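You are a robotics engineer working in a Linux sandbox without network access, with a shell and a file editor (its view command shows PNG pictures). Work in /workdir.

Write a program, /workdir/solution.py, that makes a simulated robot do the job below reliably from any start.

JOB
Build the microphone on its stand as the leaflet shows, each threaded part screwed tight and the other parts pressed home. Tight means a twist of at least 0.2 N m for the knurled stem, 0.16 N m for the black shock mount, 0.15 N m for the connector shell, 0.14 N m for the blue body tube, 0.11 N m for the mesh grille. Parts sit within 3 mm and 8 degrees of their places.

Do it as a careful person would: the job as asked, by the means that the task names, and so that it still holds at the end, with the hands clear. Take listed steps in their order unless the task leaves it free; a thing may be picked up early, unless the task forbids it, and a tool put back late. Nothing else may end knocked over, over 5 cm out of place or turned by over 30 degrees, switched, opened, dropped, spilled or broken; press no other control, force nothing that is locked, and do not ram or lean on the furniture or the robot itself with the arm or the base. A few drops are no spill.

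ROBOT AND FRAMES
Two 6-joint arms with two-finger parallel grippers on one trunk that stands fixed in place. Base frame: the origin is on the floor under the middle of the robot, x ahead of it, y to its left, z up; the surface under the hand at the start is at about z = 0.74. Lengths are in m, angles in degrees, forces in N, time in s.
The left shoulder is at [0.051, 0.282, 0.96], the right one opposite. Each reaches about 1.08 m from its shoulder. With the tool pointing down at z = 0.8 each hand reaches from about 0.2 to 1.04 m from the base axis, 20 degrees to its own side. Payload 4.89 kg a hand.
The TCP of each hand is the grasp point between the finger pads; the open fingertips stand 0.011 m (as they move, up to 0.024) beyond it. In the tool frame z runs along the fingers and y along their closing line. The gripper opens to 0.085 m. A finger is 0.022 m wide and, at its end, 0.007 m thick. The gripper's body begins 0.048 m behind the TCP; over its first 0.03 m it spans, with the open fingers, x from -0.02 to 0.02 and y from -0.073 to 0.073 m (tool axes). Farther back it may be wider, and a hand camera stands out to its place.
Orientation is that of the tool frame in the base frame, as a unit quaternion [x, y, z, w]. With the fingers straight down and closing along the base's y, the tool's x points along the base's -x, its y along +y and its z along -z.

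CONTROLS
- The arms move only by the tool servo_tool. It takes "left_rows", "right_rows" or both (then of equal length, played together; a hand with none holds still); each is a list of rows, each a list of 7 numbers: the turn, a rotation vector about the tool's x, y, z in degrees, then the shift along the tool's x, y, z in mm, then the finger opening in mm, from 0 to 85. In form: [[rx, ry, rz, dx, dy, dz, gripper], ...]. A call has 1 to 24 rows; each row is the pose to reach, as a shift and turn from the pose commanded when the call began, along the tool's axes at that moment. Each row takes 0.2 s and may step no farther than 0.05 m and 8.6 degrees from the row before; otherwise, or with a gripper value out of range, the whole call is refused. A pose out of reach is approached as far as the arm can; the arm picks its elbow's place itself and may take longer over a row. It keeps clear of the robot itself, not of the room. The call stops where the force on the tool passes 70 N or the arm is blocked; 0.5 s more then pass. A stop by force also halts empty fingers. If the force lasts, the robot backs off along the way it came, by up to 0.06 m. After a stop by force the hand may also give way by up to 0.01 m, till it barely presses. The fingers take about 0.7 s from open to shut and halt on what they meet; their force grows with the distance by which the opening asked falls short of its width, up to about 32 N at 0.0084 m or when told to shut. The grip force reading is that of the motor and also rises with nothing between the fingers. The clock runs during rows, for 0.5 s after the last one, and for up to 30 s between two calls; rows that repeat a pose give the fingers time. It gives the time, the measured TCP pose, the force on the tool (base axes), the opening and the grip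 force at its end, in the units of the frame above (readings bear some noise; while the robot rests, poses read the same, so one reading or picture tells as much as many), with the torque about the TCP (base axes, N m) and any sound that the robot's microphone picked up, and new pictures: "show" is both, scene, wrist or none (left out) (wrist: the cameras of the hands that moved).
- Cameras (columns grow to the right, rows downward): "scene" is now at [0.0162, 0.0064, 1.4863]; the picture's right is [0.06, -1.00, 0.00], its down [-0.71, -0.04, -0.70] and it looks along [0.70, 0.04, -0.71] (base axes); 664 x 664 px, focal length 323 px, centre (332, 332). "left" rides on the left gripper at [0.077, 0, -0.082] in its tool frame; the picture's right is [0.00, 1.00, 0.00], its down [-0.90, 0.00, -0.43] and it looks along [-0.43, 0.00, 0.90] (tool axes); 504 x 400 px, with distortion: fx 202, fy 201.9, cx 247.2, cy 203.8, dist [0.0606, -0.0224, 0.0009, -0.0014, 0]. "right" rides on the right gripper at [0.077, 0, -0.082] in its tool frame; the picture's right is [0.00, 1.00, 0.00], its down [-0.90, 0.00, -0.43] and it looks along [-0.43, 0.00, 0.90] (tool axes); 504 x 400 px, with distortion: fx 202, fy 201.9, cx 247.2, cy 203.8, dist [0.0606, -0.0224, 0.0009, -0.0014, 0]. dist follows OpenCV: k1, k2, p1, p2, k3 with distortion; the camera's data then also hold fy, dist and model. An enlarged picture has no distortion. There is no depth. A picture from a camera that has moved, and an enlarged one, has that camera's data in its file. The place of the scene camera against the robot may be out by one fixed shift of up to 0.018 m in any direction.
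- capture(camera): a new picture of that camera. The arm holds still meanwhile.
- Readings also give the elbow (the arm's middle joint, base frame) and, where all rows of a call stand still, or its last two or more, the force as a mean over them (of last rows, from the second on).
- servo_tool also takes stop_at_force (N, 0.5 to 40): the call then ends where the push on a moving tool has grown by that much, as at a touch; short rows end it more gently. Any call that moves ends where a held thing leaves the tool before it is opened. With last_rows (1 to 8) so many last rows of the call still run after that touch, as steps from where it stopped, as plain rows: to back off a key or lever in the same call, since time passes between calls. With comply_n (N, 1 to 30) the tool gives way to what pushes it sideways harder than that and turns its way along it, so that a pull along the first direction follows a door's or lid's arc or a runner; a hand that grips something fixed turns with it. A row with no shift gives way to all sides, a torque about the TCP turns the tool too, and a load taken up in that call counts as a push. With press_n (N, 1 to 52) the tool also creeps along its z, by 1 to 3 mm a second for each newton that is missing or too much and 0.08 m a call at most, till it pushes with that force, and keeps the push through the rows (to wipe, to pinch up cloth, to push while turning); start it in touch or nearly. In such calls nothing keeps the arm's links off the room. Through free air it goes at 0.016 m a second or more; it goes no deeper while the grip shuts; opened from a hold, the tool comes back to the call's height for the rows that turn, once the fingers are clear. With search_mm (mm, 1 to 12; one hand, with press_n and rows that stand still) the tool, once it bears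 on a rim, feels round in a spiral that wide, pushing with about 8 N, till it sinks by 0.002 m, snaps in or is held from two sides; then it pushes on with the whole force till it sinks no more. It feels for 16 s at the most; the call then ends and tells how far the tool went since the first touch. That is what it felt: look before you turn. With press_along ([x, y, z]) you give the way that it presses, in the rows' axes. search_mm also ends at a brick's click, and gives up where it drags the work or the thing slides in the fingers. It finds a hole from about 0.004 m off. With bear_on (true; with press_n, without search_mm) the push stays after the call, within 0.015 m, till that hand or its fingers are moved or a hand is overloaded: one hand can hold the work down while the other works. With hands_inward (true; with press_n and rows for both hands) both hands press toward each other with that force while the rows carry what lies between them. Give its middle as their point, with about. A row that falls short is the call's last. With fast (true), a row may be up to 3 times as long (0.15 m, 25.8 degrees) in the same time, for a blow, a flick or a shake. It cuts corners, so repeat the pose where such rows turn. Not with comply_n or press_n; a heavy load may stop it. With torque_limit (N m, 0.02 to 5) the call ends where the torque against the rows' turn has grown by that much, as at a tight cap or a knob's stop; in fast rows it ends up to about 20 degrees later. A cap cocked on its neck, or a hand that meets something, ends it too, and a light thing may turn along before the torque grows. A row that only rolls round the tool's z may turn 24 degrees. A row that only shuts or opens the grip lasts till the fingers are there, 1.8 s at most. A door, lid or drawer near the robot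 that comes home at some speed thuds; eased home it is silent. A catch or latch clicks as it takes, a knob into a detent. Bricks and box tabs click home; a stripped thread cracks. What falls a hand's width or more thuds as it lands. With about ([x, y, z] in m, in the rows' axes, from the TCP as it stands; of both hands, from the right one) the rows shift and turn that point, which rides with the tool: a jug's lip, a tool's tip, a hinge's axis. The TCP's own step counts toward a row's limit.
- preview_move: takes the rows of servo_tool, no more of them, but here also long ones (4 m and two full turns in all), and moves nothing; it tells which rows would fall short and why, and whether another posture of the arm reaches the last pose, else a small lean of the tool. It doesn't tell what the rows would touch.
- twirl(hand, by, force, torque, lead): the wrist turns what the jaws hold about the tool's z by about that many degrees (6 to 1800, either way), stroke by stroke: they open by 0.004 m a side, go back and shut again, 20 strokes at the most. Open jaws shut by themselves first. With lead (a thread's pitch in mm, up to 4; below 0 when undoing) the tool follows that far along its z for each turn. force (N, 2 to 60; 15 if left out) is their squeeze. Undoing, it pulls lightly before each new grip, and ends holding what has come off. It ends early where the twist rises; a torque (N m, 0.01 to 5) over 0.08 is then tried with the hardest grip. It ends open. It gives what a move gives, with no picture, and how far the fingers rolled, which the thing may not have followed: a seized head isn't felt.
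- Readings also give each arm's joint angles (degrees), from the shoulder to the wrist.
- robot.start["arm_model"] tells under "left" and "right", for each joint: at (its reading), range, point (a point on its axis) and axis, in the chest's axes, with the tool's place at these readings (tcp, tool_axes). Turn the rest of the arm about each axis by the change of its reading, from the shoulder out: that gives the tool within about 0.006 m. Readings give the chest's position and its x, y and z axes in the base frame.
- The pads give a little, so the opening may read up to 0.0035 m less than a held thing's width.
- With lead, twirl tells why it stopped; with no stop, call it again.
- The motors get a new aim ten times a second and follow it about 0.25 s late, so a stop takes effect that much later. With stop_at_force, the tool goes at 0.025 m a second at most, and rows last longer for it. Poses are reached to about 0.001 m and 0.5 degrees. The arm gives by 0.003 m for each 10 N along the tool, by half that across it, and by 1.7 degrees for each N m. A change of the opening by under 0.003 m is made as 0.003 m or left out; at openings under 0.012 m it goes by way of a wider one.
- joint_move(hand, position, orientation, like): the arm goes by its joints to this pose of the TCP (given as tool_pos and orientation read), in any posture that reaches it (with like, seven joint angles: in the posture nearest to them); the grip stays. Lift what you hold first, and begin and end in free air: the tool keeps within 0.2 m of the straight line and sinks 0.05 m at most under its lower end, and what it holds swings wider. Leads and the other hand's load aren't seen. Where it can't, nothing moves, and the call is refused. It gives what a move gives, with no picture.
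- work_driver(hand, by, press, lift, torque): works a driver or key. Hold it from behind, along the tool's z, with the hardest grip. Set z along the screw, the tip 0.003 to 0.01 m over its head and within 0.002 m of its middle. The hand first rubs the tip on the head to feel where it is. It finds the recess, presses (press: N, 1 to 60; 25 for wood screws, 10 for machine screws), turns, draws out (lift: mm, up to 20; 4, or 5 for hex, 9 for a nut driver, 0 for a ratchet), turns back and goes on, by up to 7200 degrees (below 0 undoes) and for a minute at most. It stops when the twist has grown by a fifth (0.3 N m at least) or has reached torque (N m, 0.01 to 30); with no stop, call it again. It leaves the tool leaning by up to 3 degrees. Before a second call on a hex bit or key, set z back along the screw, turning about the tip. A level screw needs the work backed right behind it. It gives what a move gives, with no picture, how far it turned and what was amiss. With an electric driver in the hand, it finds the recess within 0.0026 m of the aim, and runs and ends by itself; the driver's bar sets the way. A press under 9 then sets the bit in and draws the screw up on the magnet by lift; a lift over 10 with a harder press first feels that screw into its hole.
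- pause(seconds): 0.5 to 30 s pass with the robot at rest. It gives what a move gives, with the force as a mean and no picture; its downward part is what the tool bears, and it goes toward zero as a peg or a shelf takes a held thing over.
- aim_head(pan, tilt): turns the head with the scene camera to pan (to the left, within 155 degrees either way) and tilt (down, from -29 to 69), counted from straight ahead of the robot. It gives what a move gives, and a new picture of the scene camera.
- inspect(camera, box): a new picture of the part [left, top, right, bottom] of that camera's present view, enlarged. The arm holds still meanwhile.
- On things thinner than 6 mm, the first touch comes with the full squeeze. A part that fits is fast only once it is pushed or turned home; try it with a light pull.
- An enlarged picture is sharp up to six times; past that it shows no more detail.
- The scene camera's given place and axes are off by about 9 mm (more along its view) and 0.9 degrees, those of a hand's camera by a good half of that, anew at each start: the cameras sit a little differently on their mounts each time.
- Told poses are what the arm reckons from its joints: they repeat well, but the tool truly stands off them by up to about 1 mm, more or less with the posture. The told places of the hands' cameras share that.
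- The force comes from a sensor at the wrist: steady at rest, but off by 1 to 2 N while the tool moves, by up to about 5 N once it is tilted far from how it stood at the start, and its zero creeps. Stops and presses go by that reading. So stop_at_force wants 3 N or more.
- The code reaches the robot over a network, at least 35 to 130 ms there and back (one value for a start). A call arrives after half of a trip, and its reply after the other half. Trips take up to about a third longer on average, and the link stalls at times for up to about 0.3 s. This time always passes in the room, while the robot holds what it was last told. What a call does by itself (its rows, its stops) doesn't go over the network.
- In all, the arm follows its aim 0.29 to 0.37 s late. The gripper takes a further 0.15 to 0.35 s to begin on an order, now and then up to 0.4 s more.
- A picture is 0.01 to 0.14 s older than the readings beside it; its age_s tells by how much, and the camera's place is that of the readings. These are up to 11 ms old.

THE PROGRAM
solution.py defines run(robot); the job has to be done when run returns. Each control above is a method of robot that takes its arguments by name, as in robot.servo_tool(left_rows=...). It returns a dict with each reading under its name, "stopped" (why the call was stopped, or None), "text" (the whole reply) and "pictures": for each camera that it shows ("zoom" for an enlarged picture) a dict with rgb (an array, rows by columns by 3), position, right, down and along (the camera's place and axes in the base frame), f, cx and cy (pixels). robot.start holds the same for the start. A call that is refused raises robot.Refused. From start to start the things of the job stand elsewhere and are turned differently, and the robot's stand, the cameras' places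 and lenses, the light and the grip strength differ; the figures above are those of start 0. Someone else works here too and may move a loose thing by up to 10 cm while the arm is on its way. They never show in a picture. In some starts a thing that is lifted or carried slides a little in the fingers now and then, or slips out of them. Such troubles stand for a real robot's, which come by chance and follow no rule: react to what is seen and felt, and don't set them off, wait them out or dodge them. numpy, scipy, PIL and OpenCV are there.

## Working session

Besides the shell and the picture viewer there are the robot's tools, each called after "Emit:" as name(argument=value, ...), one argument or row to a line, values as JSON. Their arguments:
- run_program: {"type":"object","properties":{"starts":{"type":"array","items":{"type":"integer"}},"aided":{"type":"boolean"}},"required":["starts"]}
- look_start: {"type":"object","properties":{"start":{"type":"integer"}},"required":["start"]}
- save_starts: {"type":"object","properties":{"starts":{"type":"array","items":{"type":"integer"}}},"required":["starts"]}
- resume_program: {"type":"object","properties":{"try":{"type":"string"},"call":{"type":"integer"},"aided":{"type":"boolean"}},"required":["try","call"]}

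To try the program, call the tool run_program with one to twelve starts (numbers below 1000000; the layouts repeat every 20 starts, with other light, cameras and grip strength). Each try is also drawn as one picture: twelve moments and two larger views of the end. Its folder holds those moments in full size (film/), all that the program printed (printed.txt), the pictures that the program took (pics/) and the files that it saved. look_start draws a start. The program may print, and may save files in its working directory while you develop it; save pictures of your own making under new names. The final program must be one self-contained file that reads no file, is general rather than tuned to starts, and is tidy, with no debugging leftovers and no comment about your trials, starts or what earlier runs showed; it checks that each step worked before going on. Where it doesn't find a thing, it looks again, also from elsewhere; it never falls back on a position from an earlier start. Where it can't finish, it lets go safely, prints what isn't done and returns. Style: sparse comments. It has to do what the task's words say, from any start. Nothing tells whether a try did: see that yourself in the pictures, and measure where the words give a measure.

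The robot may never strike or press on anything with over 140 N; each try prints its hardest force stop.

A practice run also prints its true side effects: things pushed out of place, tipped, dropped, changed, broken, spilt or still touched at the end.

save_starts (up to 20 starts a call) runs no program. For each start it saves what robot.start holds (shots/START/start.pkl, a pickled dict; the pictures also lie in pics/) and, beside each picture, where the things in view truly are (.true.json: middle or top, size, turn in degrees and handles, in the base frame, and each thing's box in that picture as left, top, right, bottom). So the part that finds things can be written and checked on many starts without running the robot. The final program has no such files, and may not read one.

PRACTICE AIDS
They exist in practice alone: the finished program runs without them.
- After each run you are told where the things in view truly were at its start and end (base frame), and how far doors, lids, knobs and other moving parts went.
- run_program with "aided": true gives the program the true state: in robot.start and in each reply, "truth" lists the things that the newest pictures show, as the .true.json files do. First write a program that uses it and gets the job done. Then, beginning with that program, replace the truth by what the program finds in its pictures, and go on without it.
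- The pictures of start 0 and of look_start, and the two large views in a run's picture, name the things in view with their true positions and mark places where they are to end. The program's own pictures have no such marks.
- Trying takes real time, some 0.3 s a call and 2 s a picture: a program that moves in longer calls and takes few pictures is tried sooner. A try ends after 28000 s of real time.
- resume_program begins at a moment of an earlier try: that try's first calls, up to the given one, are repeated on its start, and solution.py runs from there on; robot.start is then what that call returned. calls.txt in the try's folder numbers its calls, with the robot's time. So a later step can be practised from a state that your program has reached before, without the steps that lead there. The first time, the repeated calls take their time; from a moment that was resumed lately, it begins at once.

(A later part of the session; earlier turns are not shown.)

```bash
cd /workdir; cat src/d_parts.py src/f_hand.py; cat dev/wrap.py dev/stub.py dev/dry.py dev/digest.sh build.py
```

```text
# ---------------------------------------------------------------- the things of the job

TABLE = 0.74
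BOARD = TABLE + 0.012
BOARD_HALF = np.array([0.4, 0.265])
HOLDER = np.array([300, -190])
SOCKET = 62
POP = "pop screen"
LEAFLET = pose([0, 0.141, 0.134], turn(EX, -30))

# Heights of the part's bottom over the board in mm: when home, when set on loosely, when it has surely entered,
# and when it misses and meets the rim. Then the grasp from above: closing line, width and fingertip height in mm.
# Then the push that gets it to enter and the one that gets it home (N), or the twist that makes it tight (N m).
Joint = namedtuple("Joint", "name seat rest inside rim line width tips nudge push twist keyed", defaults=(0, 0, 0, False))
JOINTS = [
    Joint("damper", 21, 21, 38, 41, None, 42, 1.8, nudge=8, push=14),
    Joint("stem", 30.5, 33.5, 38, 41, None, 26, 7, twist=0.42),
    Joint("mount", 58.7, 61.7, 65, 68, None, 55, 21, twist=0.45),
    Joint("shell", 74, 77, 86, 89, None, 48, 16, twist=0.5),
    Joint("transformer", 109.3, 117, 114, 117, None, 34, 3, nudge=20, push=26, keyed=True),
    Joint("circuit board", 125.7, 133, 130, 133, EY, 2, 35, nudge=20, push=26, keyed=True),
    Joint("tube", 102, 105, 106.8, 108.5, None, 47.8, 58, twist=0.36),
    Joint("deck", 183, 184.5, 186.5, 188.5, None, 22, 9.8, push=26),
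    Joint("capsule", 203, 211, 208, 211, EY, 9, 18, nudge=13, push=20, keyed=True),
    Joint("grille", 181.5, 184.5, 187.2, 192.3, None, 50.3, 45, twist=0.3),
    Joint(POP, 23, 24.5, 32, 36.4, EY, 11.6, 228, push=25, keyed=True),
]

# Mean and spread of red over blue, green over both, and brightness, as logarithms against the board's mat.
COLOURS = {
    "mat": ((0, 0, -0.05), (0.14, 0.05, 0.3)), "shade": ((-0.25, 0.06, -0.55), (0.16, 0.05, 0.3)),
    "wood": ((0.7, 0.02, 0), (0.2, 0.05, 0.35)),
    "black": ((-0.08, 0.08, -1.5), (0.22, 0.12, 0.5)), "dark": ((0, 0.14, -1.0), (0.22, 0.07, 0.45)),
    "steel": ((0.1, 0.05, -0.5), (0.33, 0.07, 0.45)), "cream": ((0.45, 0, 0.3), (0.22, 0.06, 0.4)),
    "gold": ((1.25, 0.29, -0.8), (0.45, 0.11, 0.5)), "copper": ((1.55, 0.06, -0.6), (0.5, 0.08, 0.45)),
    "red": ((1.5, -0.5, -0.7), (0.4, 0.12, 0.5)), "green": ((-0.1, 0.7, -0.7), (0.3, 0.22, 0.4)),
    "blue": ((-1.1, 0.06, -0.9), (0.3, 0.12, 0.35)),
}

PIECES = {
    "bench": [Box("mat", (794, 524, 1), (0, 0, -0.5)), Box("cream", (421, 3, 297), T=LEAFLET),
              Box("black", (24, 14, 15), (*HOLDER, 7.5)), rod("wood", 9, 0, 11, -270, -164),
              rod("wood", 6, 0, 10, 150, -15), rod("wood", 4, 0, 10, 142, -185), rod("wood", 4, 0, 10, 158, -185)],
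    "foot": [Lathe("dark", (0, 0), (164, 0), (164, 15), (154, 21), (0, 21)), rod("steel", 8.7, 21, 41),
             *slotted("dark", (24, 16, 15.2), (15, 6.6), (0, -SOCKET, 28.6))],
    "damper": [Lathe("red", (11.2, 0), (42, 0), (42, 9.2), (11.2, 9.2), (11.2, 0))],
    "stem": [Lathe("glittering", (0, 12), (10.5, 12), (10.5, 0), (26, 0), (26, 27), (24.2, 28), (0, 28)),
             rod("glittering", 9.3, 28, 38)],
    "mount": [Lathe("black", (0, 12), (55, 12), (55, 30.4), (49.5, 30.4), (49.5, 14.4), (0, 14.4)),
              Lathe("steel", (79, 10.5), (90.5, 10.5)), rod("black", 24, 0, 12)],
    "shell": [Lathe("steel", (0, 0), (48, 0), (48, 26.7), (45.7, 27.9), (0, 27.9)),
              Lathe("gold", (40.2, 27.9), (38.2, 35), (6, 35), (6, 42.8), (0, 42.8))],
    "transformer": [rod("copper", 34, 0, 15.4), *(rod("gold", 4, 15.4, 24.5, x) for x in (-8, 8))],
    "circuit board": [Box("dark", (28, 11, 10), (0, 0, 5)), Box("green", (30, 2, 39), (0, 0, 29.5)),
                      *(Box("red", (8.5, 3.5, 11), (7 * s, 2.75 * s, 20)) for s in (-1, 1)),
                      *(Box("dark", (9, 1.5, 8), (-6 * s, 1.75 * s, 20)) for s in (-1, 1))],
    "tube": [Lathe("blue", (41, 79), (41, 0), (47.8, 0), (47.8, 79), (43.7, 79)),
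             Lathe("gold", (43.7, 79), (43.7, 86.8), (41, 86.8), (41, 79))],
    "deck": [Lathe("cream", (0, 0), (40.3, 0), (40.3, 6), (44, 6), (44, 8.2), (22, 8.2), (22, 19.2), (0, 19.2)),
             rod("gold", 5.8, 19.2, 27)],
    "capsule": [rod("black", 14, 0, 11), Lathe("gold", (0, -4.5), (32, -4.5), (32, 4.5), (0, 4.5), T=facing(26)),
                *(Lathe("cream", (21.5, y), (26.5, y), T=facing(26)) for y in (-4.8, 4.8))],
    "grille": [Lathe("glittering", (0, 70), (46, 70), (46, 0), (50.5, 0), (50.5, 13.6), (50.2, 71.5), (0, 71.5))],
    "blade": [Box("steel", (14, 5, 14), (0, 0, 7)), Box("black", (21, 12, 14), (0, 0, 21)), rod("black", 9.5, 28, 162)],
}
PIECES[POP] = PIECES["blade"] + [Lathe("black", (76, -5.8), (87.5, -5.8), (87.5, 5.8), (76, 5.8), (76, -5.8), T=facing(204)),
                                 Lathe("steel", (0, 0), (76, 0), T=facing(204))]

# Lines that help to tell a part, but are too dense to measure by.
MARKS = {"grille": [Lathe("steel", (50.4, z)) for z in np.arange(17, 70, 6.8)],
         "stem": [Line(26.2, angle, 2, 26) for angle in range(0, 360, 24)]}

# Parts that mirror their surroundings show less plainly than others, by so much.
FAINT = {"stem": 0.2}

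# For parts that look much the same end for end: the height of the body's middle, and edges of the upper end alone.
ENDS = {"stem": (14, [rod("steel", 9.5, 30, 38)]), "grille": (35.75, [Lathe("steel", (50.4, z)) for z in range(60, 70)])}

# The angles from upright at which a part can rest (about its x; below zero, about its y), the likeliest first.
STANCES = {
    "foot": (0,), POP: (90, 98, 82, 74, 66, 58, 48, 38, 28),
    "damper": (0, 90), "tube": (90, 0, 180), "transformer": (0, 90, 149),
    "deck": (0, 134), "shell": (0, 90, 151), "circuit board": (92, 76, 0), "capsule": (95, 0, -75), "mount": (0, 180),
    "grille": (90, 0, 180), "stem": (90, 0),
}
# ---------------------------------------------------------------- moving a hand

SKIN = 3 * MM


class Hand:
    """One arm: its readings, the pose last commanded, what it holds, and moves that keep clear of the room."""

    def __init__(self, robot, name, world):
        self.robot, self.name, self.world, self.reply = robot, name, world, robot.start
        self.chain = Chain(robot.start["arm_model"][name], np.array(robot.start["chest position"]))
        self.home = pose(PARKED * self.chain.mirror, DOWN)
        centres, radii = self.chain.balls(self.chain.inverse(self.home)[0])
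        self.parked = np.column_stack([np.vstack([centres, apply(self.home, HAND_OUTLINE[:, :3])]),
                                       np.append(radii, HAND_OUTLINE[:, 3])])
        self.eye = Eye()
        self.aim, self.opening = self.pose, min(self.width, WIDEST)
        self.held = self.hold = self.imprint = self.down = self.other = None
        self.shunned = np.zeros((0, 4, 4))

    def read(self, key):
        return np.array(self.reply[f"{self.name}_{key}"])

    @property
    def pose(self):
        return pose(self.read("tool_pos"), Rotation.from_quat(self.read("orientation")).as_matrix())

    @property
    def width(self):
        return float(self.read("width"))

    @property
    def load(self):
        if self.held is None:
            return np.zeros((0, 4))
        return np.column_stack([apply(self.hold, self.held.balls[:, :3]), self.held.balls[:, 3]])

    def clearance(self, T, opening=None, ignore=(), margin=12 * MM):
        """For each pose the least distance to anything; below zero where it can't be taken."""
        opening = self.opening if opening is None else opening
        q, slack = self.chain.inverse(T)
        room = np.minimum(slack * 0.01, self.world.height(apply(T, finger_corners(opening)), 0.7 * MM).min(axis=-1))
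        solids, arm = self.world.solids(ignore), self.other.parked
        for balls, share in ((hand_balls(opening), 0.25), (None, 1), (np.vstack([finger_balls(opening), self.load]), 0)):
            ok = np.flatnonzero(room > -0.02)
            if len(ok):
                centres, radii = self.chain.balls(q[ok]) if balls is None else (apply(T[ok], balls[:, :3]), balls[:, 3])
                room[ok] = np.minimum(room[ok], self._room(centres, radii + share * margin, solids, arm))
        return room

    def _room(self, centres, radii, solids, arm):
        room = self.world.height(centres, radii).min(axis=-1)
        low, high = centres.min(axis=1) - radii.max(), centres.max(axis=1) + radii.max()

        def near(point, reach):
            return np.flatnonzero(norm(np.maximum(0, np.maximum(low - point, point - high))) < reach + 0.02)

        for solid in solids:
            if len(k := near(pos(solid.T), norm(solid.half))):
                room[k] = np.minimum(room[k], (solid.distance(centres[k]) - radii - SKIN).min(axis=-1))
        for ball in arm:
            if len(k := near(ball[:3], ball[3] + 0.01)):
                room[k] = np.minimum(room[k], (norm(centres[k] - ball[:3]) - radii - ball[3] - 0.01).min(axis=-1))
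        return np.minimum(room, 0.02)

    def effort(self, T):
        """How far the joints have to turn to reach each pose, in half turns."""
        return np.abs(self.chain.inverse(T)[0] - self.chain.inverse(self.aim)[0]).max(axis=-1) / 180

    def distrust(self, T):
        """How often something has gone wrong near each pose."""
        distance, angle = gap(T[:, None], self.shunned)
        return np.sum(np.exp(-(distance / 0.04) ** 2 - (angle / 25) ** 2), axis=-1)

    def fail(self, why):
        self.shunned = np.concatenate([self.shunned, self.aim[None]])
        self.aim = self.pose
        raise Trouble(why)

    def _arc(self, A, B):
        qa, qb = self.chain.inverse(A)[0], self.chain.inverse(B)[0]
        n = int(max(np.abs(qb - qa).max() / 2.5, gap(A, B)[0] / 0.01)) + 1
        path = self.chain.forward(qa + (qb - qa) * np.arange(1, n + 1)[:, None] / n)
        path[-1] = B
        return path

    def _leg(self, A, B):
        """The straight way with the last joint turning the way round that keeps it off its limits."""
        arc = self._arc(A, B)
        return pose(pos(between(A, B, len(arc))), rot(arc))

    def _routes(self, A, B, detours):
        """Ways from A to B, each as its key poses and the kind of legs between them."""
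        yield [A, B], self._leg
        top, rng, straight = max(pos(A)[2], pos(B)[2]), np.random.default_rng(0), self._leg(A, B)
        for rise in (0.0, 0.03, 0.06, 0.1, 0.15, 0.22, 0.3):
            for back_a, back_b in ((0, 0), (0.06, 0), (0, 0.06), (0.06, 0.06), (0.12, 0.12)):
                a, b = A @ pose([0, 0, -back_a]), B @ pose([0, 0, -back_b])
                yield [A, a, *(shifted(T, EZ * max(0, top + rise - pos(T)[2])) for T in (a, b)), b, B], self._leg
        for _ in range(detours):
            a, b = (shifted(T, rng.normal(0, 0.05, 3) + EZ * rng.uniform(0.02, 0.25)) for T in (A, B))
            via = pose((pos(a) + pos(b)) / 2 + rng.normal(0, 0.08, 3) + EZ * 0.1, turn(EZ, rng.uniform(-90, 90)) @ DOWN)
            yield [A, a, via, b, B], self._arc
        for _ in range(400 if self.held else 0):
            places, turns = straight[np.sort(rng.integers(-len(straight), 2 * len(straight), (2, 2))).clip(0, len(straight) - 1)]
            rise = EZ * rng.uniform(0, 0.4) ** 2
            vias = pose(pos(places) + rise + rng.normal(0, 0.07, (2, 3)) * [1, 1, 0], rot(turns))
            yield [A, shifted(A, rise * rng.random()), *vias, shifted(B, rise * rng.random()), B], self._leg

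    def _hazard(self, keys):
        """A measure of how long a way keeps the held part high over the board or near the table's edge."""
        keys = np.array(keys)
        x, y, z = apply(inv(self.world.bench.T), self.held.centre(keys @ self.hold)).T
        risk = z + 4 * np.maximum(0, 0.4 * z - y - BOARD_HALF[1] + 0.02) + 2 * np.maximum(0, np.abs(x) - BOARD_HALF[0])
        distance, angle = gap(keys[:-1], keys[1:])
        return np.maximum(distance, angle * 0.003) @ (risk[:-1] + risk[1:])

    def route(self, B):
        """The legs of a free way to B, or None. Near its ends a way needs no more room than they have."""
        ends = np.stack([self.aim, B])
        rooms = self.clearance(ends)

        def free(path, margin):
            distance, angle = gap(path, ends[:, None])
            wanted = np.min(rooms[:, None] - 2 * MM + 7 * margin * (distance + angle * MM), axis=0)
            return np.all(self.clearance(path) >= np.minimum(wanted, margin))

        for margin, detours in ((0.014, 20), (0.002, 200)) if rooms[1] > -0.012 else ():
            routes = self._routes(*ends, detours)
            for keys, leg in sorted(routes, key=lambda route: self._hazard(route[0])) if self.held else routes:
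                if free(np.array(keys), margin):
                    legs = [leg(a, b) for a, b in zip(keys, keys[1:])]
                    path = np.concatenate([ends[:1], *legs])
                    jumps = np.abs(np.diff(self.chain.inverse(path)[0], axis=0))
                    if jumps.max() < 25 and free(path[::5], margin) and free(path, margin):
                        return legs
        return None

    def park(self):
        if gap(self.aim, self.home)[0] > 0.01:
            self._go(self.home)

    def travel(self, T, opening=None):
        """Goes to a pose by a free way. Only one hand at a time leaves its parking place."""
        self.other.park()
        self.opening = self.opening if opening is None else opening
        self._go(T)

    def _go(self, T):
        legs = self.route(T)
        if legs is None:
            raise Trouble(f"the {self.name} hand has no free way")
        path = []
        for leg in legs:
            paces = np.cumsum(np.where(self.clearance(leg) < 0.018, 0.6, 0.33 if self.held else 0.25)[::-1])[::-1]
            path += list(leg[np.diff(np.ceil(paces), append=0) != 0])
        self.follow(path)

    def line(self, T, step=0.02):
        self.follow(between(self.aim, T, int(gap(self.aim, T)[0] / step) + 1))

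    def follow(self, path):
        """Plays poses in free air, cut into steps that the controller accepts."""
        steps, last = [], self.aim
        for T in path:
            distance, angle = gap(last, T)
            if distance > 1e-5 or angle > 0.01:
                steps += list(between(last, T, int(max(distance / 0.045, angle / 8.2)) + 1))
            last = T
        for i in range(0, len(steps), 20):
            if self.servo(steps[i:i + 20]):
                self.fail(f"the {self.name} hand was stopped: {self.reply['stopped']}")
            distance, angle = gap(self.pose, self.aim)
            if distance > 0.01 or angle > 5:
                self.fail(f"the {self.name} hand fell short")

    def servo(self, poses, **options):
        """One call of the controller; tells whether it was stopped."""
        local = inv(self.aim) @ np.array(poses)
        rows = np.column_stack([rotvec(rot(local)), pos(local) / MM, np.full(len(local), self.opening / MM)])
        try:
            self.reply = self.robot.servo_tool(**{f"{self.name}_rows": rows.tolist()}, **options)
        except self.robot.Refused as refusal:
            self.fail(f"a move of the {self.name} hand was refused: {refusal}")
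< truncated lines 270-302 >
...anded pose now lies on the row" in self.reply["stopped"]:
                    self.aim = shifted(start, unit(way) * ((pos(self.pose) - pos(start)) @ unit(way)))
                return True
        return False

    def feel(self, T, step, force=5.0):
        """Goes straight to a pose, and tells whether something in the way stopped it twice at one place."""
        last = None
        for _ in range(4):
            if not self.touch(pos(T) - pos(self.aim), step, force):
                return False
            if last is not None and norm(pos(self.pose) - last) < 1.5 * MM:
                break
            last, step = pos(self.pose), min(step, MM)
        return True

    def press(self, force, rows=7):
        """Pushes straight down and eases off again; tells whether something was heard to snap in."""
        snapped = False
        for push, count in ((force, rows), (2, 6)):
            self.servo([self.aim] * count, press_n=push, press_along=(-EZ @ rot(self.aim)).tolist())
            snapped |= self.heard("snap")
        return snapped

    def heard(self, sound):
        return any(line.startswith("heard") and sound in line for line in self.reply["text"].splitlines())

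    def grip(self, opening):
        self.opening = float(np.clip(opening, 0, WIDEST))
        self.servo([self.aim])

    def picture(self, point, radius):
        """An enlarged view of a ball round a point."""
        self.rest()
        tool, lens = self.pose, self.robot.start["pictures"][self.name]
        x, y, z = apply(inv(tool @ CAMERA @ self.eye.fix), point[None])[0]
        r2 = (x * x + y * y) / z ** 2
        middle = np.array([x, y]) / z * (1 + lens["dist"][0] * r2 + lens["dist"][1] * r2 ** 2) * lens["f"]
        size = np.array(lens["rgb"].shape[1::-1])
        half = np.clip(lens["f"] * radius / z * (1 + r2 / 2) / size[1], 1 / 12, 1 / 2) * size
        middle = np.clip(middle + [lens["cx"], lens["cy"]], half, size - half)
        reply = self.robot.inspect(camera=self.name, box=np.r_[middle - half, middle + half].astype(int).tolist())
        return View(reply["pictures"]["zoom"], self.eye, [(piece, tool) for piece in finger_pieces(self.width)])
"""Development wrapper: logs what the job does, against the truth where aided."""
import sys,os,time,pickle,functools,traceback; sys.path.insert(0,'/workdir/dev')
import full
from full import *
from mock import named
from vt import draw
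np.set_printoptions(precision=2,suppress=True,linewidth=220)
S=type('S',(),dict(n=0,truth={},t=0,depth=0,job=None,pic=0,verbose=False,stop=None,troubles=0,limit=4,holds=[]))
LOG=open('log.txt','w')
def say(*a): print('%4d %5.0f'%(S.n,S.t),*a,flush=True,file=LOG)
class Spy:
    def __init__(s,robot): s._r=robot; s.start=robot.start; s.Refused=robot.Refused
    def __getattr__(s,k):
        def f(**kw):
            if S.troubles>S.limit or S.n>2600: say('GUARD'); raise SystemExit
            r=getattr(s._r,k)(**kw); S.n+=1; S.t=r.get('t',S.t)
            if k=='inspect': S.pic=r['pictures']['zoom']
            if 'truth' in r and r.get('pictures'): S.truth.update(named(r['truth']))
            extra=[l[:90] for l in r['text'].split('\n') if l.startswith(('heard','fingers rolled','sound'))]
            h=kw.get('hand') or ('left' if 'left_rows' in kw else 'right')
            if k=='twirl' and not r['stopped']: S.tw=getattr(S,'tw',[])+[r['fingers rolled']]
            elif k=='twirl': say(' . twirl',sum(getattr(S,'tw',[])),'+',r['fingers rolled'],r['stopped'][:18],'z%.1f'%((r[h+'_tool_pos'][2]-BOARD)/MM),'j6',r[h+'_joint angles'][6],'w%.1f'%(r[h+'_width']/MM)); S.tw=[]
            elif r.get('stopped') and not ('stop_at_force' in kw or 'torque_limit' in kw): say(' . STOP',r['stopped'][:150],r[h+'_force'])
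            elif extra or kw.get('press_n',0)>2 or 'torque_limit' in kw:
                say(' .',k[:5],{a:b for a,b in kw.items() if a in('press_n','torque_limit')} or '',extra or '',(r['stopped'] or '')[:18],'z%.1f'%((r[h+'_tool_pos'][2]-BOARD)/MM),'F',r[h+'_force'],'tz',r[h+'_wrist_torque'][2],'j6',r[h+'_joint angles'][6],'w%.1f'%(r[h+'_width']/MM))
            return r
        return f
def err(th,T=None):
    T=th.T if T is None else T
    t=S.truth.get(th.name)
    if T is None: return 'lost'
    if not t: return ''
    c=pos(T) if th.name=='foot' else th.centre(T); d=(c-t['centre'])/MM
    if th.name=='foot': return 'err %s yaw %.1f'%(d[:2],wrap(heading(axis_of(T,0))-t['yaw']))
    return 'err %s tilt %.0f/%.0f'%(d,angle_between(axis_of(T),EZ),t['tilt'])+(' yaw %.1f'%wrap(heading(axis_of(T,0))-t['yaw'],180) if th.name in('transformer','circuit board','capsule','pop screen') else '')
def hook(cls,name,before=None,after=None):
    f=getattr(cls,name)
    @functools.wraps(f)
    def g(*a,**k):
        if before: before(*a,**k)
        try: r=f(*a,**k)
        except Trouble as e:
            if not hasattr(e,'told'): say('!! in',name,e,[f.name for f in traceback.extract_tb(e.__traceback__)[1:] if f.name!='g'])
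            e.told=1; S.troubles+=name=='build_in' or name=='secure'; raise
        except Exception as e:
            if not hasattr(e,'told'): say('!! BUG',traceback.format_exc()); S.troubles+=1
            e.told=1; raise
        if after: after(r,*a,**k)
        return r
    setattr(cls,name,g)
last={}
def _fit(r,views,thing,*a,**k):
    last['fit']=(r,views,thing,thing.T)
    if len(views)==1 and a[1:2]==(MM,) and a[0][0]>1: say('  ',thing.name,shot('blade'))
hook(full,'fit',after=_fit)
def shot(tag):
    r,views,th,T=last['fit']; keep=th.T; th.T=T
    cv2.imwrite('o%04d_%s.jpg'%(S.n,tag.replace(' ','')),np.hstack([draw(v,[th]) for v in views])[...,::-1]); th.T=keep
    return 'm%s'%r
def _rating(r,*a,**k): last['rating']=last.get('rating',[])[-3:]+[r]
hook(World,'rating',after=_rating)
hook(World,'calibrate',after=lambda r,w,h:say('calibrated',h.name,pos(h.eye.fix)/MM,rotvec(rot(h.eye.fix)),shot('cal'),err(w.stack),'mat',h.eye.mat))
hook(World,'find_rest',after=lambda r,w,t:[say('  ',th.name,err(th)) for th in w.things.values() if th.T is None or th.name in S.truth and th.name!='foot' and norm((th.centre()-S.truth[th.name]['centre'])[:2])>.004] and 0 or say('surveyed; missing',[t.name for t in w.missing()]))
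def _find(r,w,views,th,tilts,places):
    if r and (r[0][0]<.9 or len(views)==1): say('  find',th.name,len(views),'%.2f'%r[0][0],err(th,r[0].T),'at',r[0].centre[:2])
hook(World,'find',after=_find)
hook(World,'sight',after=lambda r,w,h,th:say('sight',h.name,th.name,shot('sight'+th.name),np.array(last['rating'][-2:]),err(th)))
hook(World,'sight_stack',after=lambda r,w,h,*a:say('stack',h.name,shot('stack'),err(w.stack)))
hook(World,'sight_foot',after=lambda r,w,h,*a:say('foot',h.name,err(w.stack)))
hook(Job,'sight_upright',after=lambda r,j,h,th:say('upright',th.name,shot('up'+th.name),err(th),'over seat',np.array(j.over_seat(j.todo[0],th.T))/MM))
def _save(j,joint):
    say('=====',joint.name,'cpu %.0f'%time.process_time()); w=j.world; hs=w.hands; keep=(w.robot,[h.reply for h in hs])
    w.robot=None
    for h in hs: h.robot=None; h.reply={k:v for k,v in h.reply.items() if k!='pictures'}
    pickle.dump(j,open('job_%s_%d.pkl'%(joint.name.replace(' ',''),S.n),'wb'))
    w.robot=keep[0]
    for h in hs: h.robot=keep[0]
    if S.stop==joint.name: raise SystemExit
hook(Job,'insist',before=_save)
hook(Job,'build_in'); hook(Job,'secure'); hook(Job,'let_go'); hook(World,'survey'); hook(World,'begin')
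hook(Job,'carry_out',before=lambda j,m:m.thing.seen_by is m.hand and say('shift',m.thing.name,m.hand.name,'cost %.1f'%m.cost,'lean %.0f->%.0f'%(angle_between(axis_of(m.thing.T@m.grasp.T),-EZ),angle_between(axis_of(m.goal@m.grasp.T),-EZ)),'tilt %.0f'%angle_between(axis_of(m.goal),EZ),'w%.0f'%(m.grasp.width/MM),'to',pos(m.goal)[:2]))
def dump(h,kind,**k):
    p={a:b for a,b in S.pic.items() if a!='rgb'}; p['png']=cv2.imencode('.jpg',S.pic['rgb'],[1,97])[1]
    S.holds.append(dict(k,kind=kind,n=S.n,pic=p,tool=h.pose,hold=h.hold,width=h.width,fix=h.eye.fix,mat=h.eye.mat,name=h.held.name,truth=S.truth.get(h.held.name)))
    pickle.dump(S.holds,open('holds.pkl','wb'))
hook(Job,'take',after=lambda r,j,h,p,g:(say('took',p.name,'w%.1f'%(h.width/MM),'f',h.read('finger_force'),'marks',len(h.imprint[0]),err(p,h.pose@h.hold)),dump(h,'take')))
hook(View,'likeness',after=lambda r,*a:last.update(like=last['like']+[r]))
def _held(r,j,h,**k):
    b=last['hold']; p=h.held; L=np.array(last['like']); dump(h,'check',before=b)
    d=(p.centre(h.hold)-p.centre(b))/MM
    if len(L): say('  SLID' if r or norm(d)>.1 else '  hold','%.2f/%.2f'%(L[len(L)//2,10 if k else 2],L.max()),*([d,r] if r or norm(d)>.1 else []),err(p,h.pose@h.hold))
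hook(Job,'check_hold',before=lambda j,h,**k:last.update(hold=h.hold,like=[]),after=_held)
def _tight(r,j,h,joint,*a):
    if S.truth and S.verbose: h.robot.capture(camera=h.name); say('   yaws',[(k,S.truth[k]['yaw']) for k in ('foot','stem','mount','shell','tube','grille') if k in S.truth and (k==joint.name or k not in j.world.things or k=='foot')])
hook(Job,'stroke',after=_tight)
hook(Job,'check_stack',after=lambda r,j,h:say('  hover',shot('hover'),(pos(last['fit'][3])-pos(j.world.stack.T))/MM))
hook(Job,'note_rim',before=lambda j,h,*a:last.update(hold=h.hold),after=lambda r,j,h,*a:say('  rim',(pos(h.hold)-pos(last['hold']))/MM,err(h.held,h.pose@h.hold)))
hook(Job,'see_blade',after=lambda r,j,h,*a:say('  blade',(pos(h.hold)-pos(last['hold']))/MM,err(h.held,h.pose@h.hold)))
def _touch(r,h,way,step,force=4):
    if force==3.5 and h.held: j=S.job; say('  hop',(pos(h.pose@h.hold)-pos(j.seat(j.todo[0],j.todo[0].rim)))/MM,'S' if r else '',h.read('force'))
hook(Hand,'touch',after=_touch)
hook(Hand,'fail',before=lambda h,why:'short' in why and say(h.reply['text'][:900],'\naim',pos(h.aim)/MM,h.chain.inverse(h.aim)))
def run(robot,resume=None,stop=None,verbose=False,limit=4):
    spy=Spy(robot); S.stop,S.verbose,S.limit=stop,verbose,limit
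    if resume:
        import glob; f=glob.glob('/workdir/runs/%s*/job_%s_*.pkl'%resume)[0]; S.n=int(f[:-4].split('_')[-1])
        st=pickle.load(open('/workdir/shots/0/start.pkl','rb')); spy.start={**st,**robot.start,'pictures':st['pictures']}
        j=pickle.load(open(f,'rb')); j.world.robot=spy; j.todo=[J for J in JOINTS if J.name in [t[0] for t in j.todo]]
        for h in j.world.hands: h.robot=spy
        if robot.start['t']>j.world.hands[0].reply['t']+5 and robot.start['t']>j.world.hands[1].reply['t']+5:
            for h in j.world.hands: h.reply=spy.start; h.aim=h.pose; h.opening=min(h.width,WIDEST)
        S.job=j; World.begin=lambda s:0; Job.__init__=lambda s,r:(s.__dict__.update(j.__dict__),setattr(S,'job',s))[0]
    else: hook(Job,'do',before=lambda j:setattr(S,'job',j))
    try: full.run(spy)
    except SystemExit: pass
    except Exception: traceback.print_exc(file=sys.stdout)
    import resource; say('end cpu %.0f rss %.0fMB'%(time.process_time(),resource.getrusage(0).ru_maxrss/1024)); print('left:',[j.name for j in S.job.todo],S.n,'calls')
import sys; sys.path.insert(0,'/workdir/dev'); import wrap
def run(robot): wrap.run(robot,verbose=True)
"""Dry run of the planner: perfect robot, no vision."""
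from mock import *
import full
class Dry(Mock):
    class Refused(Exception): pass
    def __init__(s,n): super().__init__(n); s.rows=0; s.hands={}
    def servo_tool(s,left_rows=None,right_rows=None,**k):
        h=s.hands['left' if left_rows else 'right']; rows=np.array(left_rows or right_rows); s.rows+=len(rows)+3
        T=h.aim@pose(rows[-1,3:6]*MM,Rotation.from_rotvec(rows[-1,:3],degrees=True).as_matrix())
        return {**h.reply,'stopped':None,'text':'',h.name+'_tool_pos':pos(T),h.name+'_orientation':Rotation.from_matrix(rot(T)).as_quat(),h.name+'_width':getattr(s,'w',None) or rows[-1,6]*MM}
def look(w,hand,thing,radius,distance,point=None):
    w.look(hand,thing.centre() if point is None else point,radius,2,distance,thing); thing.seen_by=hand
Hand.rest=lambda h,s=0:0
Hand.picture=lambda h,p,r:type('V',(),dict(T=h.pose@CAMERA,blockers=[],imprint=lambda *a:(np.zeros((0,3)),0,0)))()
World.sight=lambda w,h,t:look(w,h,t,t.reach+.02,.05+t.centre()[2]-BOARD)
World.sight_stack=lambda w,h,v,half=0:setattr(w.stack,'seen_by',h)
World.find_socket=lambda *a:0
full.fit=lambda *a,**k:np.ones(2)
full.search=lambda v,t,s,*a,**k:setattr(t,'T',s[len(s)//2]) or 0
full.rate=lambda v,t,s,p,*a:np.zeros((1,len(p)))
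World.survey=lambda w:[h.park() for h in w.hands]
Job.check_hold=lambda j,h,**k:0
Job.check_stack=lambda j,h:0
Hand.twirl=lambda h,d,l:(900,True)
Job.note_rim=lambda *a:0
Job.stroke=lambda *a:(0,True)
Hand.heard=lambda *a:True
_take=Job.take
def take(j,h,p,g):
    grip=Hand.grip
    def gr(h,o): h.robot.w=g.width; grip(h,o); h.robot.w=None
    Hand.grip=gr
    try: _take(j,h,p,g)
    finally: Hand.grip=grip
Job.take=take
_co=Job.carry_out
def co(j,m):
    if m.thing.seen_by is m.hand: out.append('%s%s%s(%.1f %d>%d w%d)'%(m.thing.name[:4],'^' if angle_between(axis_of(m.goal),EZ)<5 and m.thing.tilt>5 else '~',m.hand.name[0],m.cost,angle_between(axis_of(m.thing.T@m.grasp.T),-EZ),angle_between(axis_of(m.goal@m.grasp.T),-EZ),m.grasp.width/MM))
    _co(j,m)
Job.carry_out=co
def build(n,seed=0):
    W,T=mock(n); r=Dry(n); W.robot=r; rng=np.random.default_rng(seed*100+n)
    for h in W.hands:
        h.robot=r; r.hands[h.name]=h; h.reply=r.servo_tool(**{h.name+'_rows':[[0]*6+[85]]})
    for th in W.things.values():
        if th.T is None:
            th.T=pose([0,0,5]); th.T=shifted(th.resting(STANCES[th.name][0],[rng.uniform(0,360)])[0],W.bench.T[:3,:3]@[.33,-.1,0]+pos(W.bench.T))
        elif seed and th.name not in('foot','pop screen'):
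            c=pose(th.centre()); th.T=shifted(c@pose(R=turn(EZ,rng.normal(0,8)))@inv(c)@th.T,rng.normal(0,.002,3)*[1,1,0])
    j=Job(r); j.world=W; return j
if __name__=='__main__':
  for a in sys.argv[1:]:
    n,seed=int(a)%20,int(a)//20; j=build(n,seed); out=[]; t0=time.time()
    try:
        for joint in JOINTS:
            j.secure(); j.build_in(joint)
    except Trouble as e:
        import traceback; out.append('FAIL %s: %s %s'%(joint.name,e,[f.name for f in traceback.extract_tb(e.__traceback__)[2:]]))
    print(a,' '.join(out),'%.0fs %d rows'%(time.time()-t0,j.world.robot.rows),flush=True)
for r in "$@"; do echo "== $r" $(awk '/=====/{if(n)printf "%s:%d ",name,c; name=substr($4,1,4); c=0; n=1} / hop /{c++} END{printf "%s:%d",name,c}' $r/log.txt) $(tail -1 $r/log.txt)
grep "!!\|STOP\|GUARD\| find \|crack\|thud" $r/log.txt | cut -c1-170 | head -${N:-12}
grep " shift " $r/log.txt | awk '{printf "%s/%s ",substr($4,1,4),($6=="cost"?$7:$8)} END{print ""}'
awk '/SLID| hold /{s=$0; sub(/.*err \[/,"",s); sub(/\].*/,"",s); split(s,a," "); if(a[1]^2+a[2]^2>3||a[3]^2>4) print}' $r/log.txt | cut -c1-140| head -6
done
import glob,sys
text='\n\n'.join(open(f).read().strip('\n')+'\n' for f in sorted(glob.glob('/workdir/src/*.py')))
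open('/workdir/dev/full.py','w').write(text)
if 'final' in sys.argv: open('/workdir/solution.py','w').write(text)
```

```bash
cd /workdir; head -40 runs/065_start343/log.txt | cut -c1-200; ls runs/065_start343/*.pkl; cat dev/t_run.py; cat dev/mock.py
```

```text
  33    64 calibrated left [-4.72 -1.69  2.17] [ 0.26 -0.11  0.26] m[0.77 0.84 0.66 0.68 0.79 0.81] err [0.07 0.6 ] yaw -0.2 mat [113.46 138.8  164.1 ]
  57   117 calibrated right [ 3.76 -1.1   3.6 ] [-0.31 -0.39  0.27] m[0.84 0.76 0.7  0.61 0.75 0.88] err [-0.12  0.62] yaw -0.4 mat [112.74 134.91 158.34]
  57   117   find circuit board 6 0.74 err [ 2.63 -1.04 -5.01] tilt 92/76 yaw 2.0 at [ 0.43 -0.08]
  57   117 surveyed; missing []
  57   117 ===== damper cpu 41
  65   162 stack left m[0.64 0.6 ] err [-0.06  0.52] yaw -0.2
  72   174 sight left damper m[0.86 0.82] [1.7 1.6] err [-0.17  0.24 -0.4 ] tilt 0/0
  80   186 took damper w38.4 f 25.2 marks 534 err [-0.36  0.23  0.3 ] tilt 0/1
  84   194   hover m[0.78] [ 0.23 -0.12 -0.  ]
  86   195   hold 0.62/0.62 err [0.19 0.56 0.4 ] tilt 0/0
  94   208   hop [-0.35  0.05 -4.7 ]  [1.8 0.1 0. ]
  96   209   SLID 0.62/0.64 [ 0.   0.  -0.4] 0.0 err [0.59 0.56 0.3 ] tilt 0/0
  99   218  . servo {'press_n': 14}   z44.9 F [-2.9, 1.7, 15.4] tz 0.03 j6 -33.5 w41.1
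 110   237 upright damper m[0.76 0.78] err [0.13 0.29 0.53] tilt 0/0 over seat [ 0.29 -0.07]
 110   237 ===== stem cpu 46
 117   253 sight left stem m[0.65 0.71] [1.6  1.28] err [-0.44  0.25  0.  ] tilt 90/90
 117   253 shift stem left cost 3.1 lean 50->40 tilt 0 w26 to [0.48 0.39]
 125   271 took stem w25.5 f 32.5 marks 576 err [0.01 0.54 0.  ] tilt 90/90
 129   280   SLID 0.49/0.56 [ 0.03  0.   -0.4 ] 0.0 err [-0.62  0.24  0.16] tilt 0/0
 143   305 stack left m[0.68 0.68] err [0.08 0.4 ] yaw -0.3
 150   319 sight left stem m[0.6  0.61] [1.28 0.86] err [-0.17  0.05  0.  ] tilt 0/0
 158   330 took stem w25.5 f 32.7 marks 588 err [-0.22  0.13  0.  ] tilt 0/0
 162   337   hover m[0.75] [0.21 0.05 0.  ]
 164   338   SLID 0.57/0.58 [ 0.   0.  -0.4] 0.0 err [-0.61  0.14  0.4 ] tilt 0/0
 172   352   hop [-0.63  0.14 -3.8 ]  [ 1.5  0.6 -0.9]
 174   353   SLID 0.56/0.61 [-0.   0.   0.4] 0.0 err [0.49 0.54 0.5 ] tilt 0/0
 192   449  . servo {'torque_limit': 0.16}   z61.5 F [-0.8, 0.1, 1.4] tz -0.03 j6 -47.3 w25.5
 195   454    yaws [('foot', -9.0), ('stem', -6.0)]
 197   461  . servo {'torque_limit': 0.16}   z61.3 F [2.2, 0.3, -0.2] tz 0.0 j6 -47.0 w25.5
 200   466    yaws [('foot', -9.0), ('stem', -102.0)]
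 202   472  . servo {'torque_limit': 0.16}  stopped in row 15  z61.2 F [1.6, 0.2, 0.0] tz -0.19 j6 -5.3 w25.2
 205   475    yaws [('foot', -9.0), ('stem', -151.0)]
 207   485  . servo {'torque_limit': 0.42}   z61.4 F [1.2, 0.0, 0.0] tz 0.29 j6 25.6 w25.5
 210   487    yaws [('foot', -9.0), ('stem', -160.0)]
 212   490  . servo {'torque_limit': 0.16}  stopped in row 2 ( z61.4 F [1.7, 1.4, -0.5] tz -0.22 j6 48.4 w26.1
 215   492    yaws [('foot', -9.0), ('stem', -160.0)]
 217   501  . servo {'torque_limit': 0.42}   z61.4 F [1.1, -0.6, 0.0] tz 0.27 j6 25.7 w25.5
 220   504    yaws [('foot', -9.0), ('stem', -161.0)]
 222   506  . servo {'torque_limit': 0.16}  stopped in row 2 ( z61.5 F [1.8, 1.2, -0.6] tz -0.16 j6 48.9 w25.5
 225   509    yaws [('foot', -9.0), ('stem', -161.0)]
runs/065_start343/holds.pkl
runs/065_start343/job_circuitboard_523.pkl
runs/065_start343/job_damper_57.pkl
runs/065_start343/job_mount_250.pkl
runs/065_start343/job_shell_362.pkl
runs/065_start343/job_stem_110.pkl
runs/065_start343/job_transformer_465.pkl
"""Helpers to replay pictures of a run offline."""
from mock import *
def job(run,name):
    return pickle.load(open(glob.glob(f'/workdir/runs/{run}/job_{name}_*.pkl')[0],'rb'))
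def pic(run,n,eye):
    f=f'/workdir/runs/{run}/pics/{n:03d}_zoom'; p=json.load(open(f+'.json')); p['rgb']=cv2.imread(f+'.png')[...,::-1]
    if 'f' not in p: p['f']=p['focal_px']
    v=View(p,eye); tool=v.told@inv(CAMERA); v.blockers=[(piece,tool) for piece in finger_pieces(.085)]; return v
def zooms(run):
    L=[l.split() for l in open(f'/workdir/runs/{run}/calls.txt')]
    ins=[int(l[0]) for l in L if l and l[0].isdigit() and l[3]=='inspect']
    z=sorted(int(f.split('/')[-1].split('_')[0]) for f in glob.glob(f'/workdir/runs/{run}/pics/*_zoom.png'))
    return dict(zip(ins[-len(z):],z))
from vt import *
KEYS={'foot':'foot','damper':'damper','stem':'stem','mount':'mount','shell':'shell','transformer':'transformer','circuit board':'circuit','tube':'tube','deck':'deck','capsule':'gold','grille':'grille','pop screen':'pop','bench':'work board'}
def named(things): return {k:t for k,v in KEYS.items() for t in things if v in t['name']}
class Mock:
    def __init__(s,n): s.start=pickle.load(open(f'/workdir/shots/{n}/start.pkl','rb'))
def mock(n):
    W=World(Mock(n)); T={}
    for f in glob.glob(f'/workdir/shots/{n}/pics/*.true.json'): T.update(named(json.load(open(f))['things']))
    for s in SETS:
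        if s%20==n: T={**{k:v for k,v in pickle.load(open(f'/workdir/data/{s}.pkl','rb'))[1].items() if v},**T}
    for k,o in OLD.items():
        if k not in T and o in T: T[k]=T[o]
    W.bench.T=pose([*T['bench']['centre'][:2],BOARD],turn(EZ,T['bench']['yaw']))
    for k,th in W.things.items():
        if k=='pop screen': th.T=W.bench.T@pose([*HOLDER*MM,.002]); continue
        if k not in T: print('  no truth',k); continue
        t=T[k]; tilt=STANCES[k][0]
        yaw=t['yaw']+(90 if k in('stem','tube','grille') else 0)
        th.T=shifted(th.resting(tilt,[yaw])[0],[*t['centre'][:2],BOARD])
        if t['tilt']==76: th.T=shifted(th.resting(76,[yaw])[0],[*t['centre'][:2],TABLE])
    for h in W.hands: h.aim=h.home
    return W,T
if __name__=='__main__':
  for n in map(int,sys.argv[1:]):
    W,T=mock(n); line=[]; t0=time.time()
    for k in 'damper,stem,mount,shell,transformer,circuit board,tube,deck,capsule,grille'.split(','):
        th=W.things[k]
        if th.T is None: continue
        res='NONE'
        for i,h in enumerate(W.hands_for(th.centre())):
            opts=feasible(h,th,grasps(th))
            if th.tilt<5 and any(angle_between(axis_of(g.T),-EZ)<1 for g in opts): res='top'; break
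            p=plan_move(h,th,0,opts)
            if p: res='up%d/%d'%(angle_between(axis_of(th.T@p[0].T),-EZ),p[0].cost*10); break
            p=plan_move(h,th,STANCES[k][0],opts)
            if p: res='MOVE%d'%(p[0].cost*10); break
        if res!='top': line.append(k[:4]+' '+res+"'"*i)
        del W.things[k]; W.stack.add(k,pose([0,0,{'damper':20,'stem':30,'mount':58,'shell':73,'transformer':108,'circuit board':124,'tube':101,'deck':182,'capsule':202,'grille':181}[k]*MM]))
    print(n,' | '.join(line),'%.0fs'%(time.time()-t0),flush=True)
def topview(W,spots=(),title=''):
    im=np.full((330,480,3),255,np.uint8); B=inv(W.bench.T); px=lambda P:((apply(B,P)[:,:2]*[1,-1]+[.48,.33])*500).astype(np.int32)
    cv2.polylines(im,[px(apply(W.bench.T,np.array([[x*.4,y*.265,0] for x,y in((1,1),(1,-1),(-1,-1),(-1,1))])))],1,(0,0,0))
    for p,T in W.bench.placed()[1:]: cv2.polylines(im,[cv2.convexHull(px(apply(T,p.hull())))],1,(120,120,120))
    for th in W.known():
        cv2.fillPoly(im,[cv2.convexHull(px(apply(th.T,th.hull)))],(170,200,255) if th.tilt>10 else (200,200,200))
        a=px(apply(th.T,np.array([[0,0,0],[0,0,th.hull[:,2].max()]]))); cv2.arrowedLine(im,tuple(a[0]),tuple(a[1]),(255,0,0)); cv2.putText(im,th.name[:4],tuple(a[0]),0,.35,(0,0,0))
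    for u in px(np.array(spots)) if len(spots) else (): cv2.circle(im,tuple(u),3,(0,160,0),-1)
    for h in W.hands:
        u=px((h.chain.base*h.chain.mirror)[None])[0]; cv2.circle(im,(int(u[0]),325),4,(0,0,255),-1)
    cv2.putText(im,title,(3,12),0,.45,(0,0,0)); return im
```

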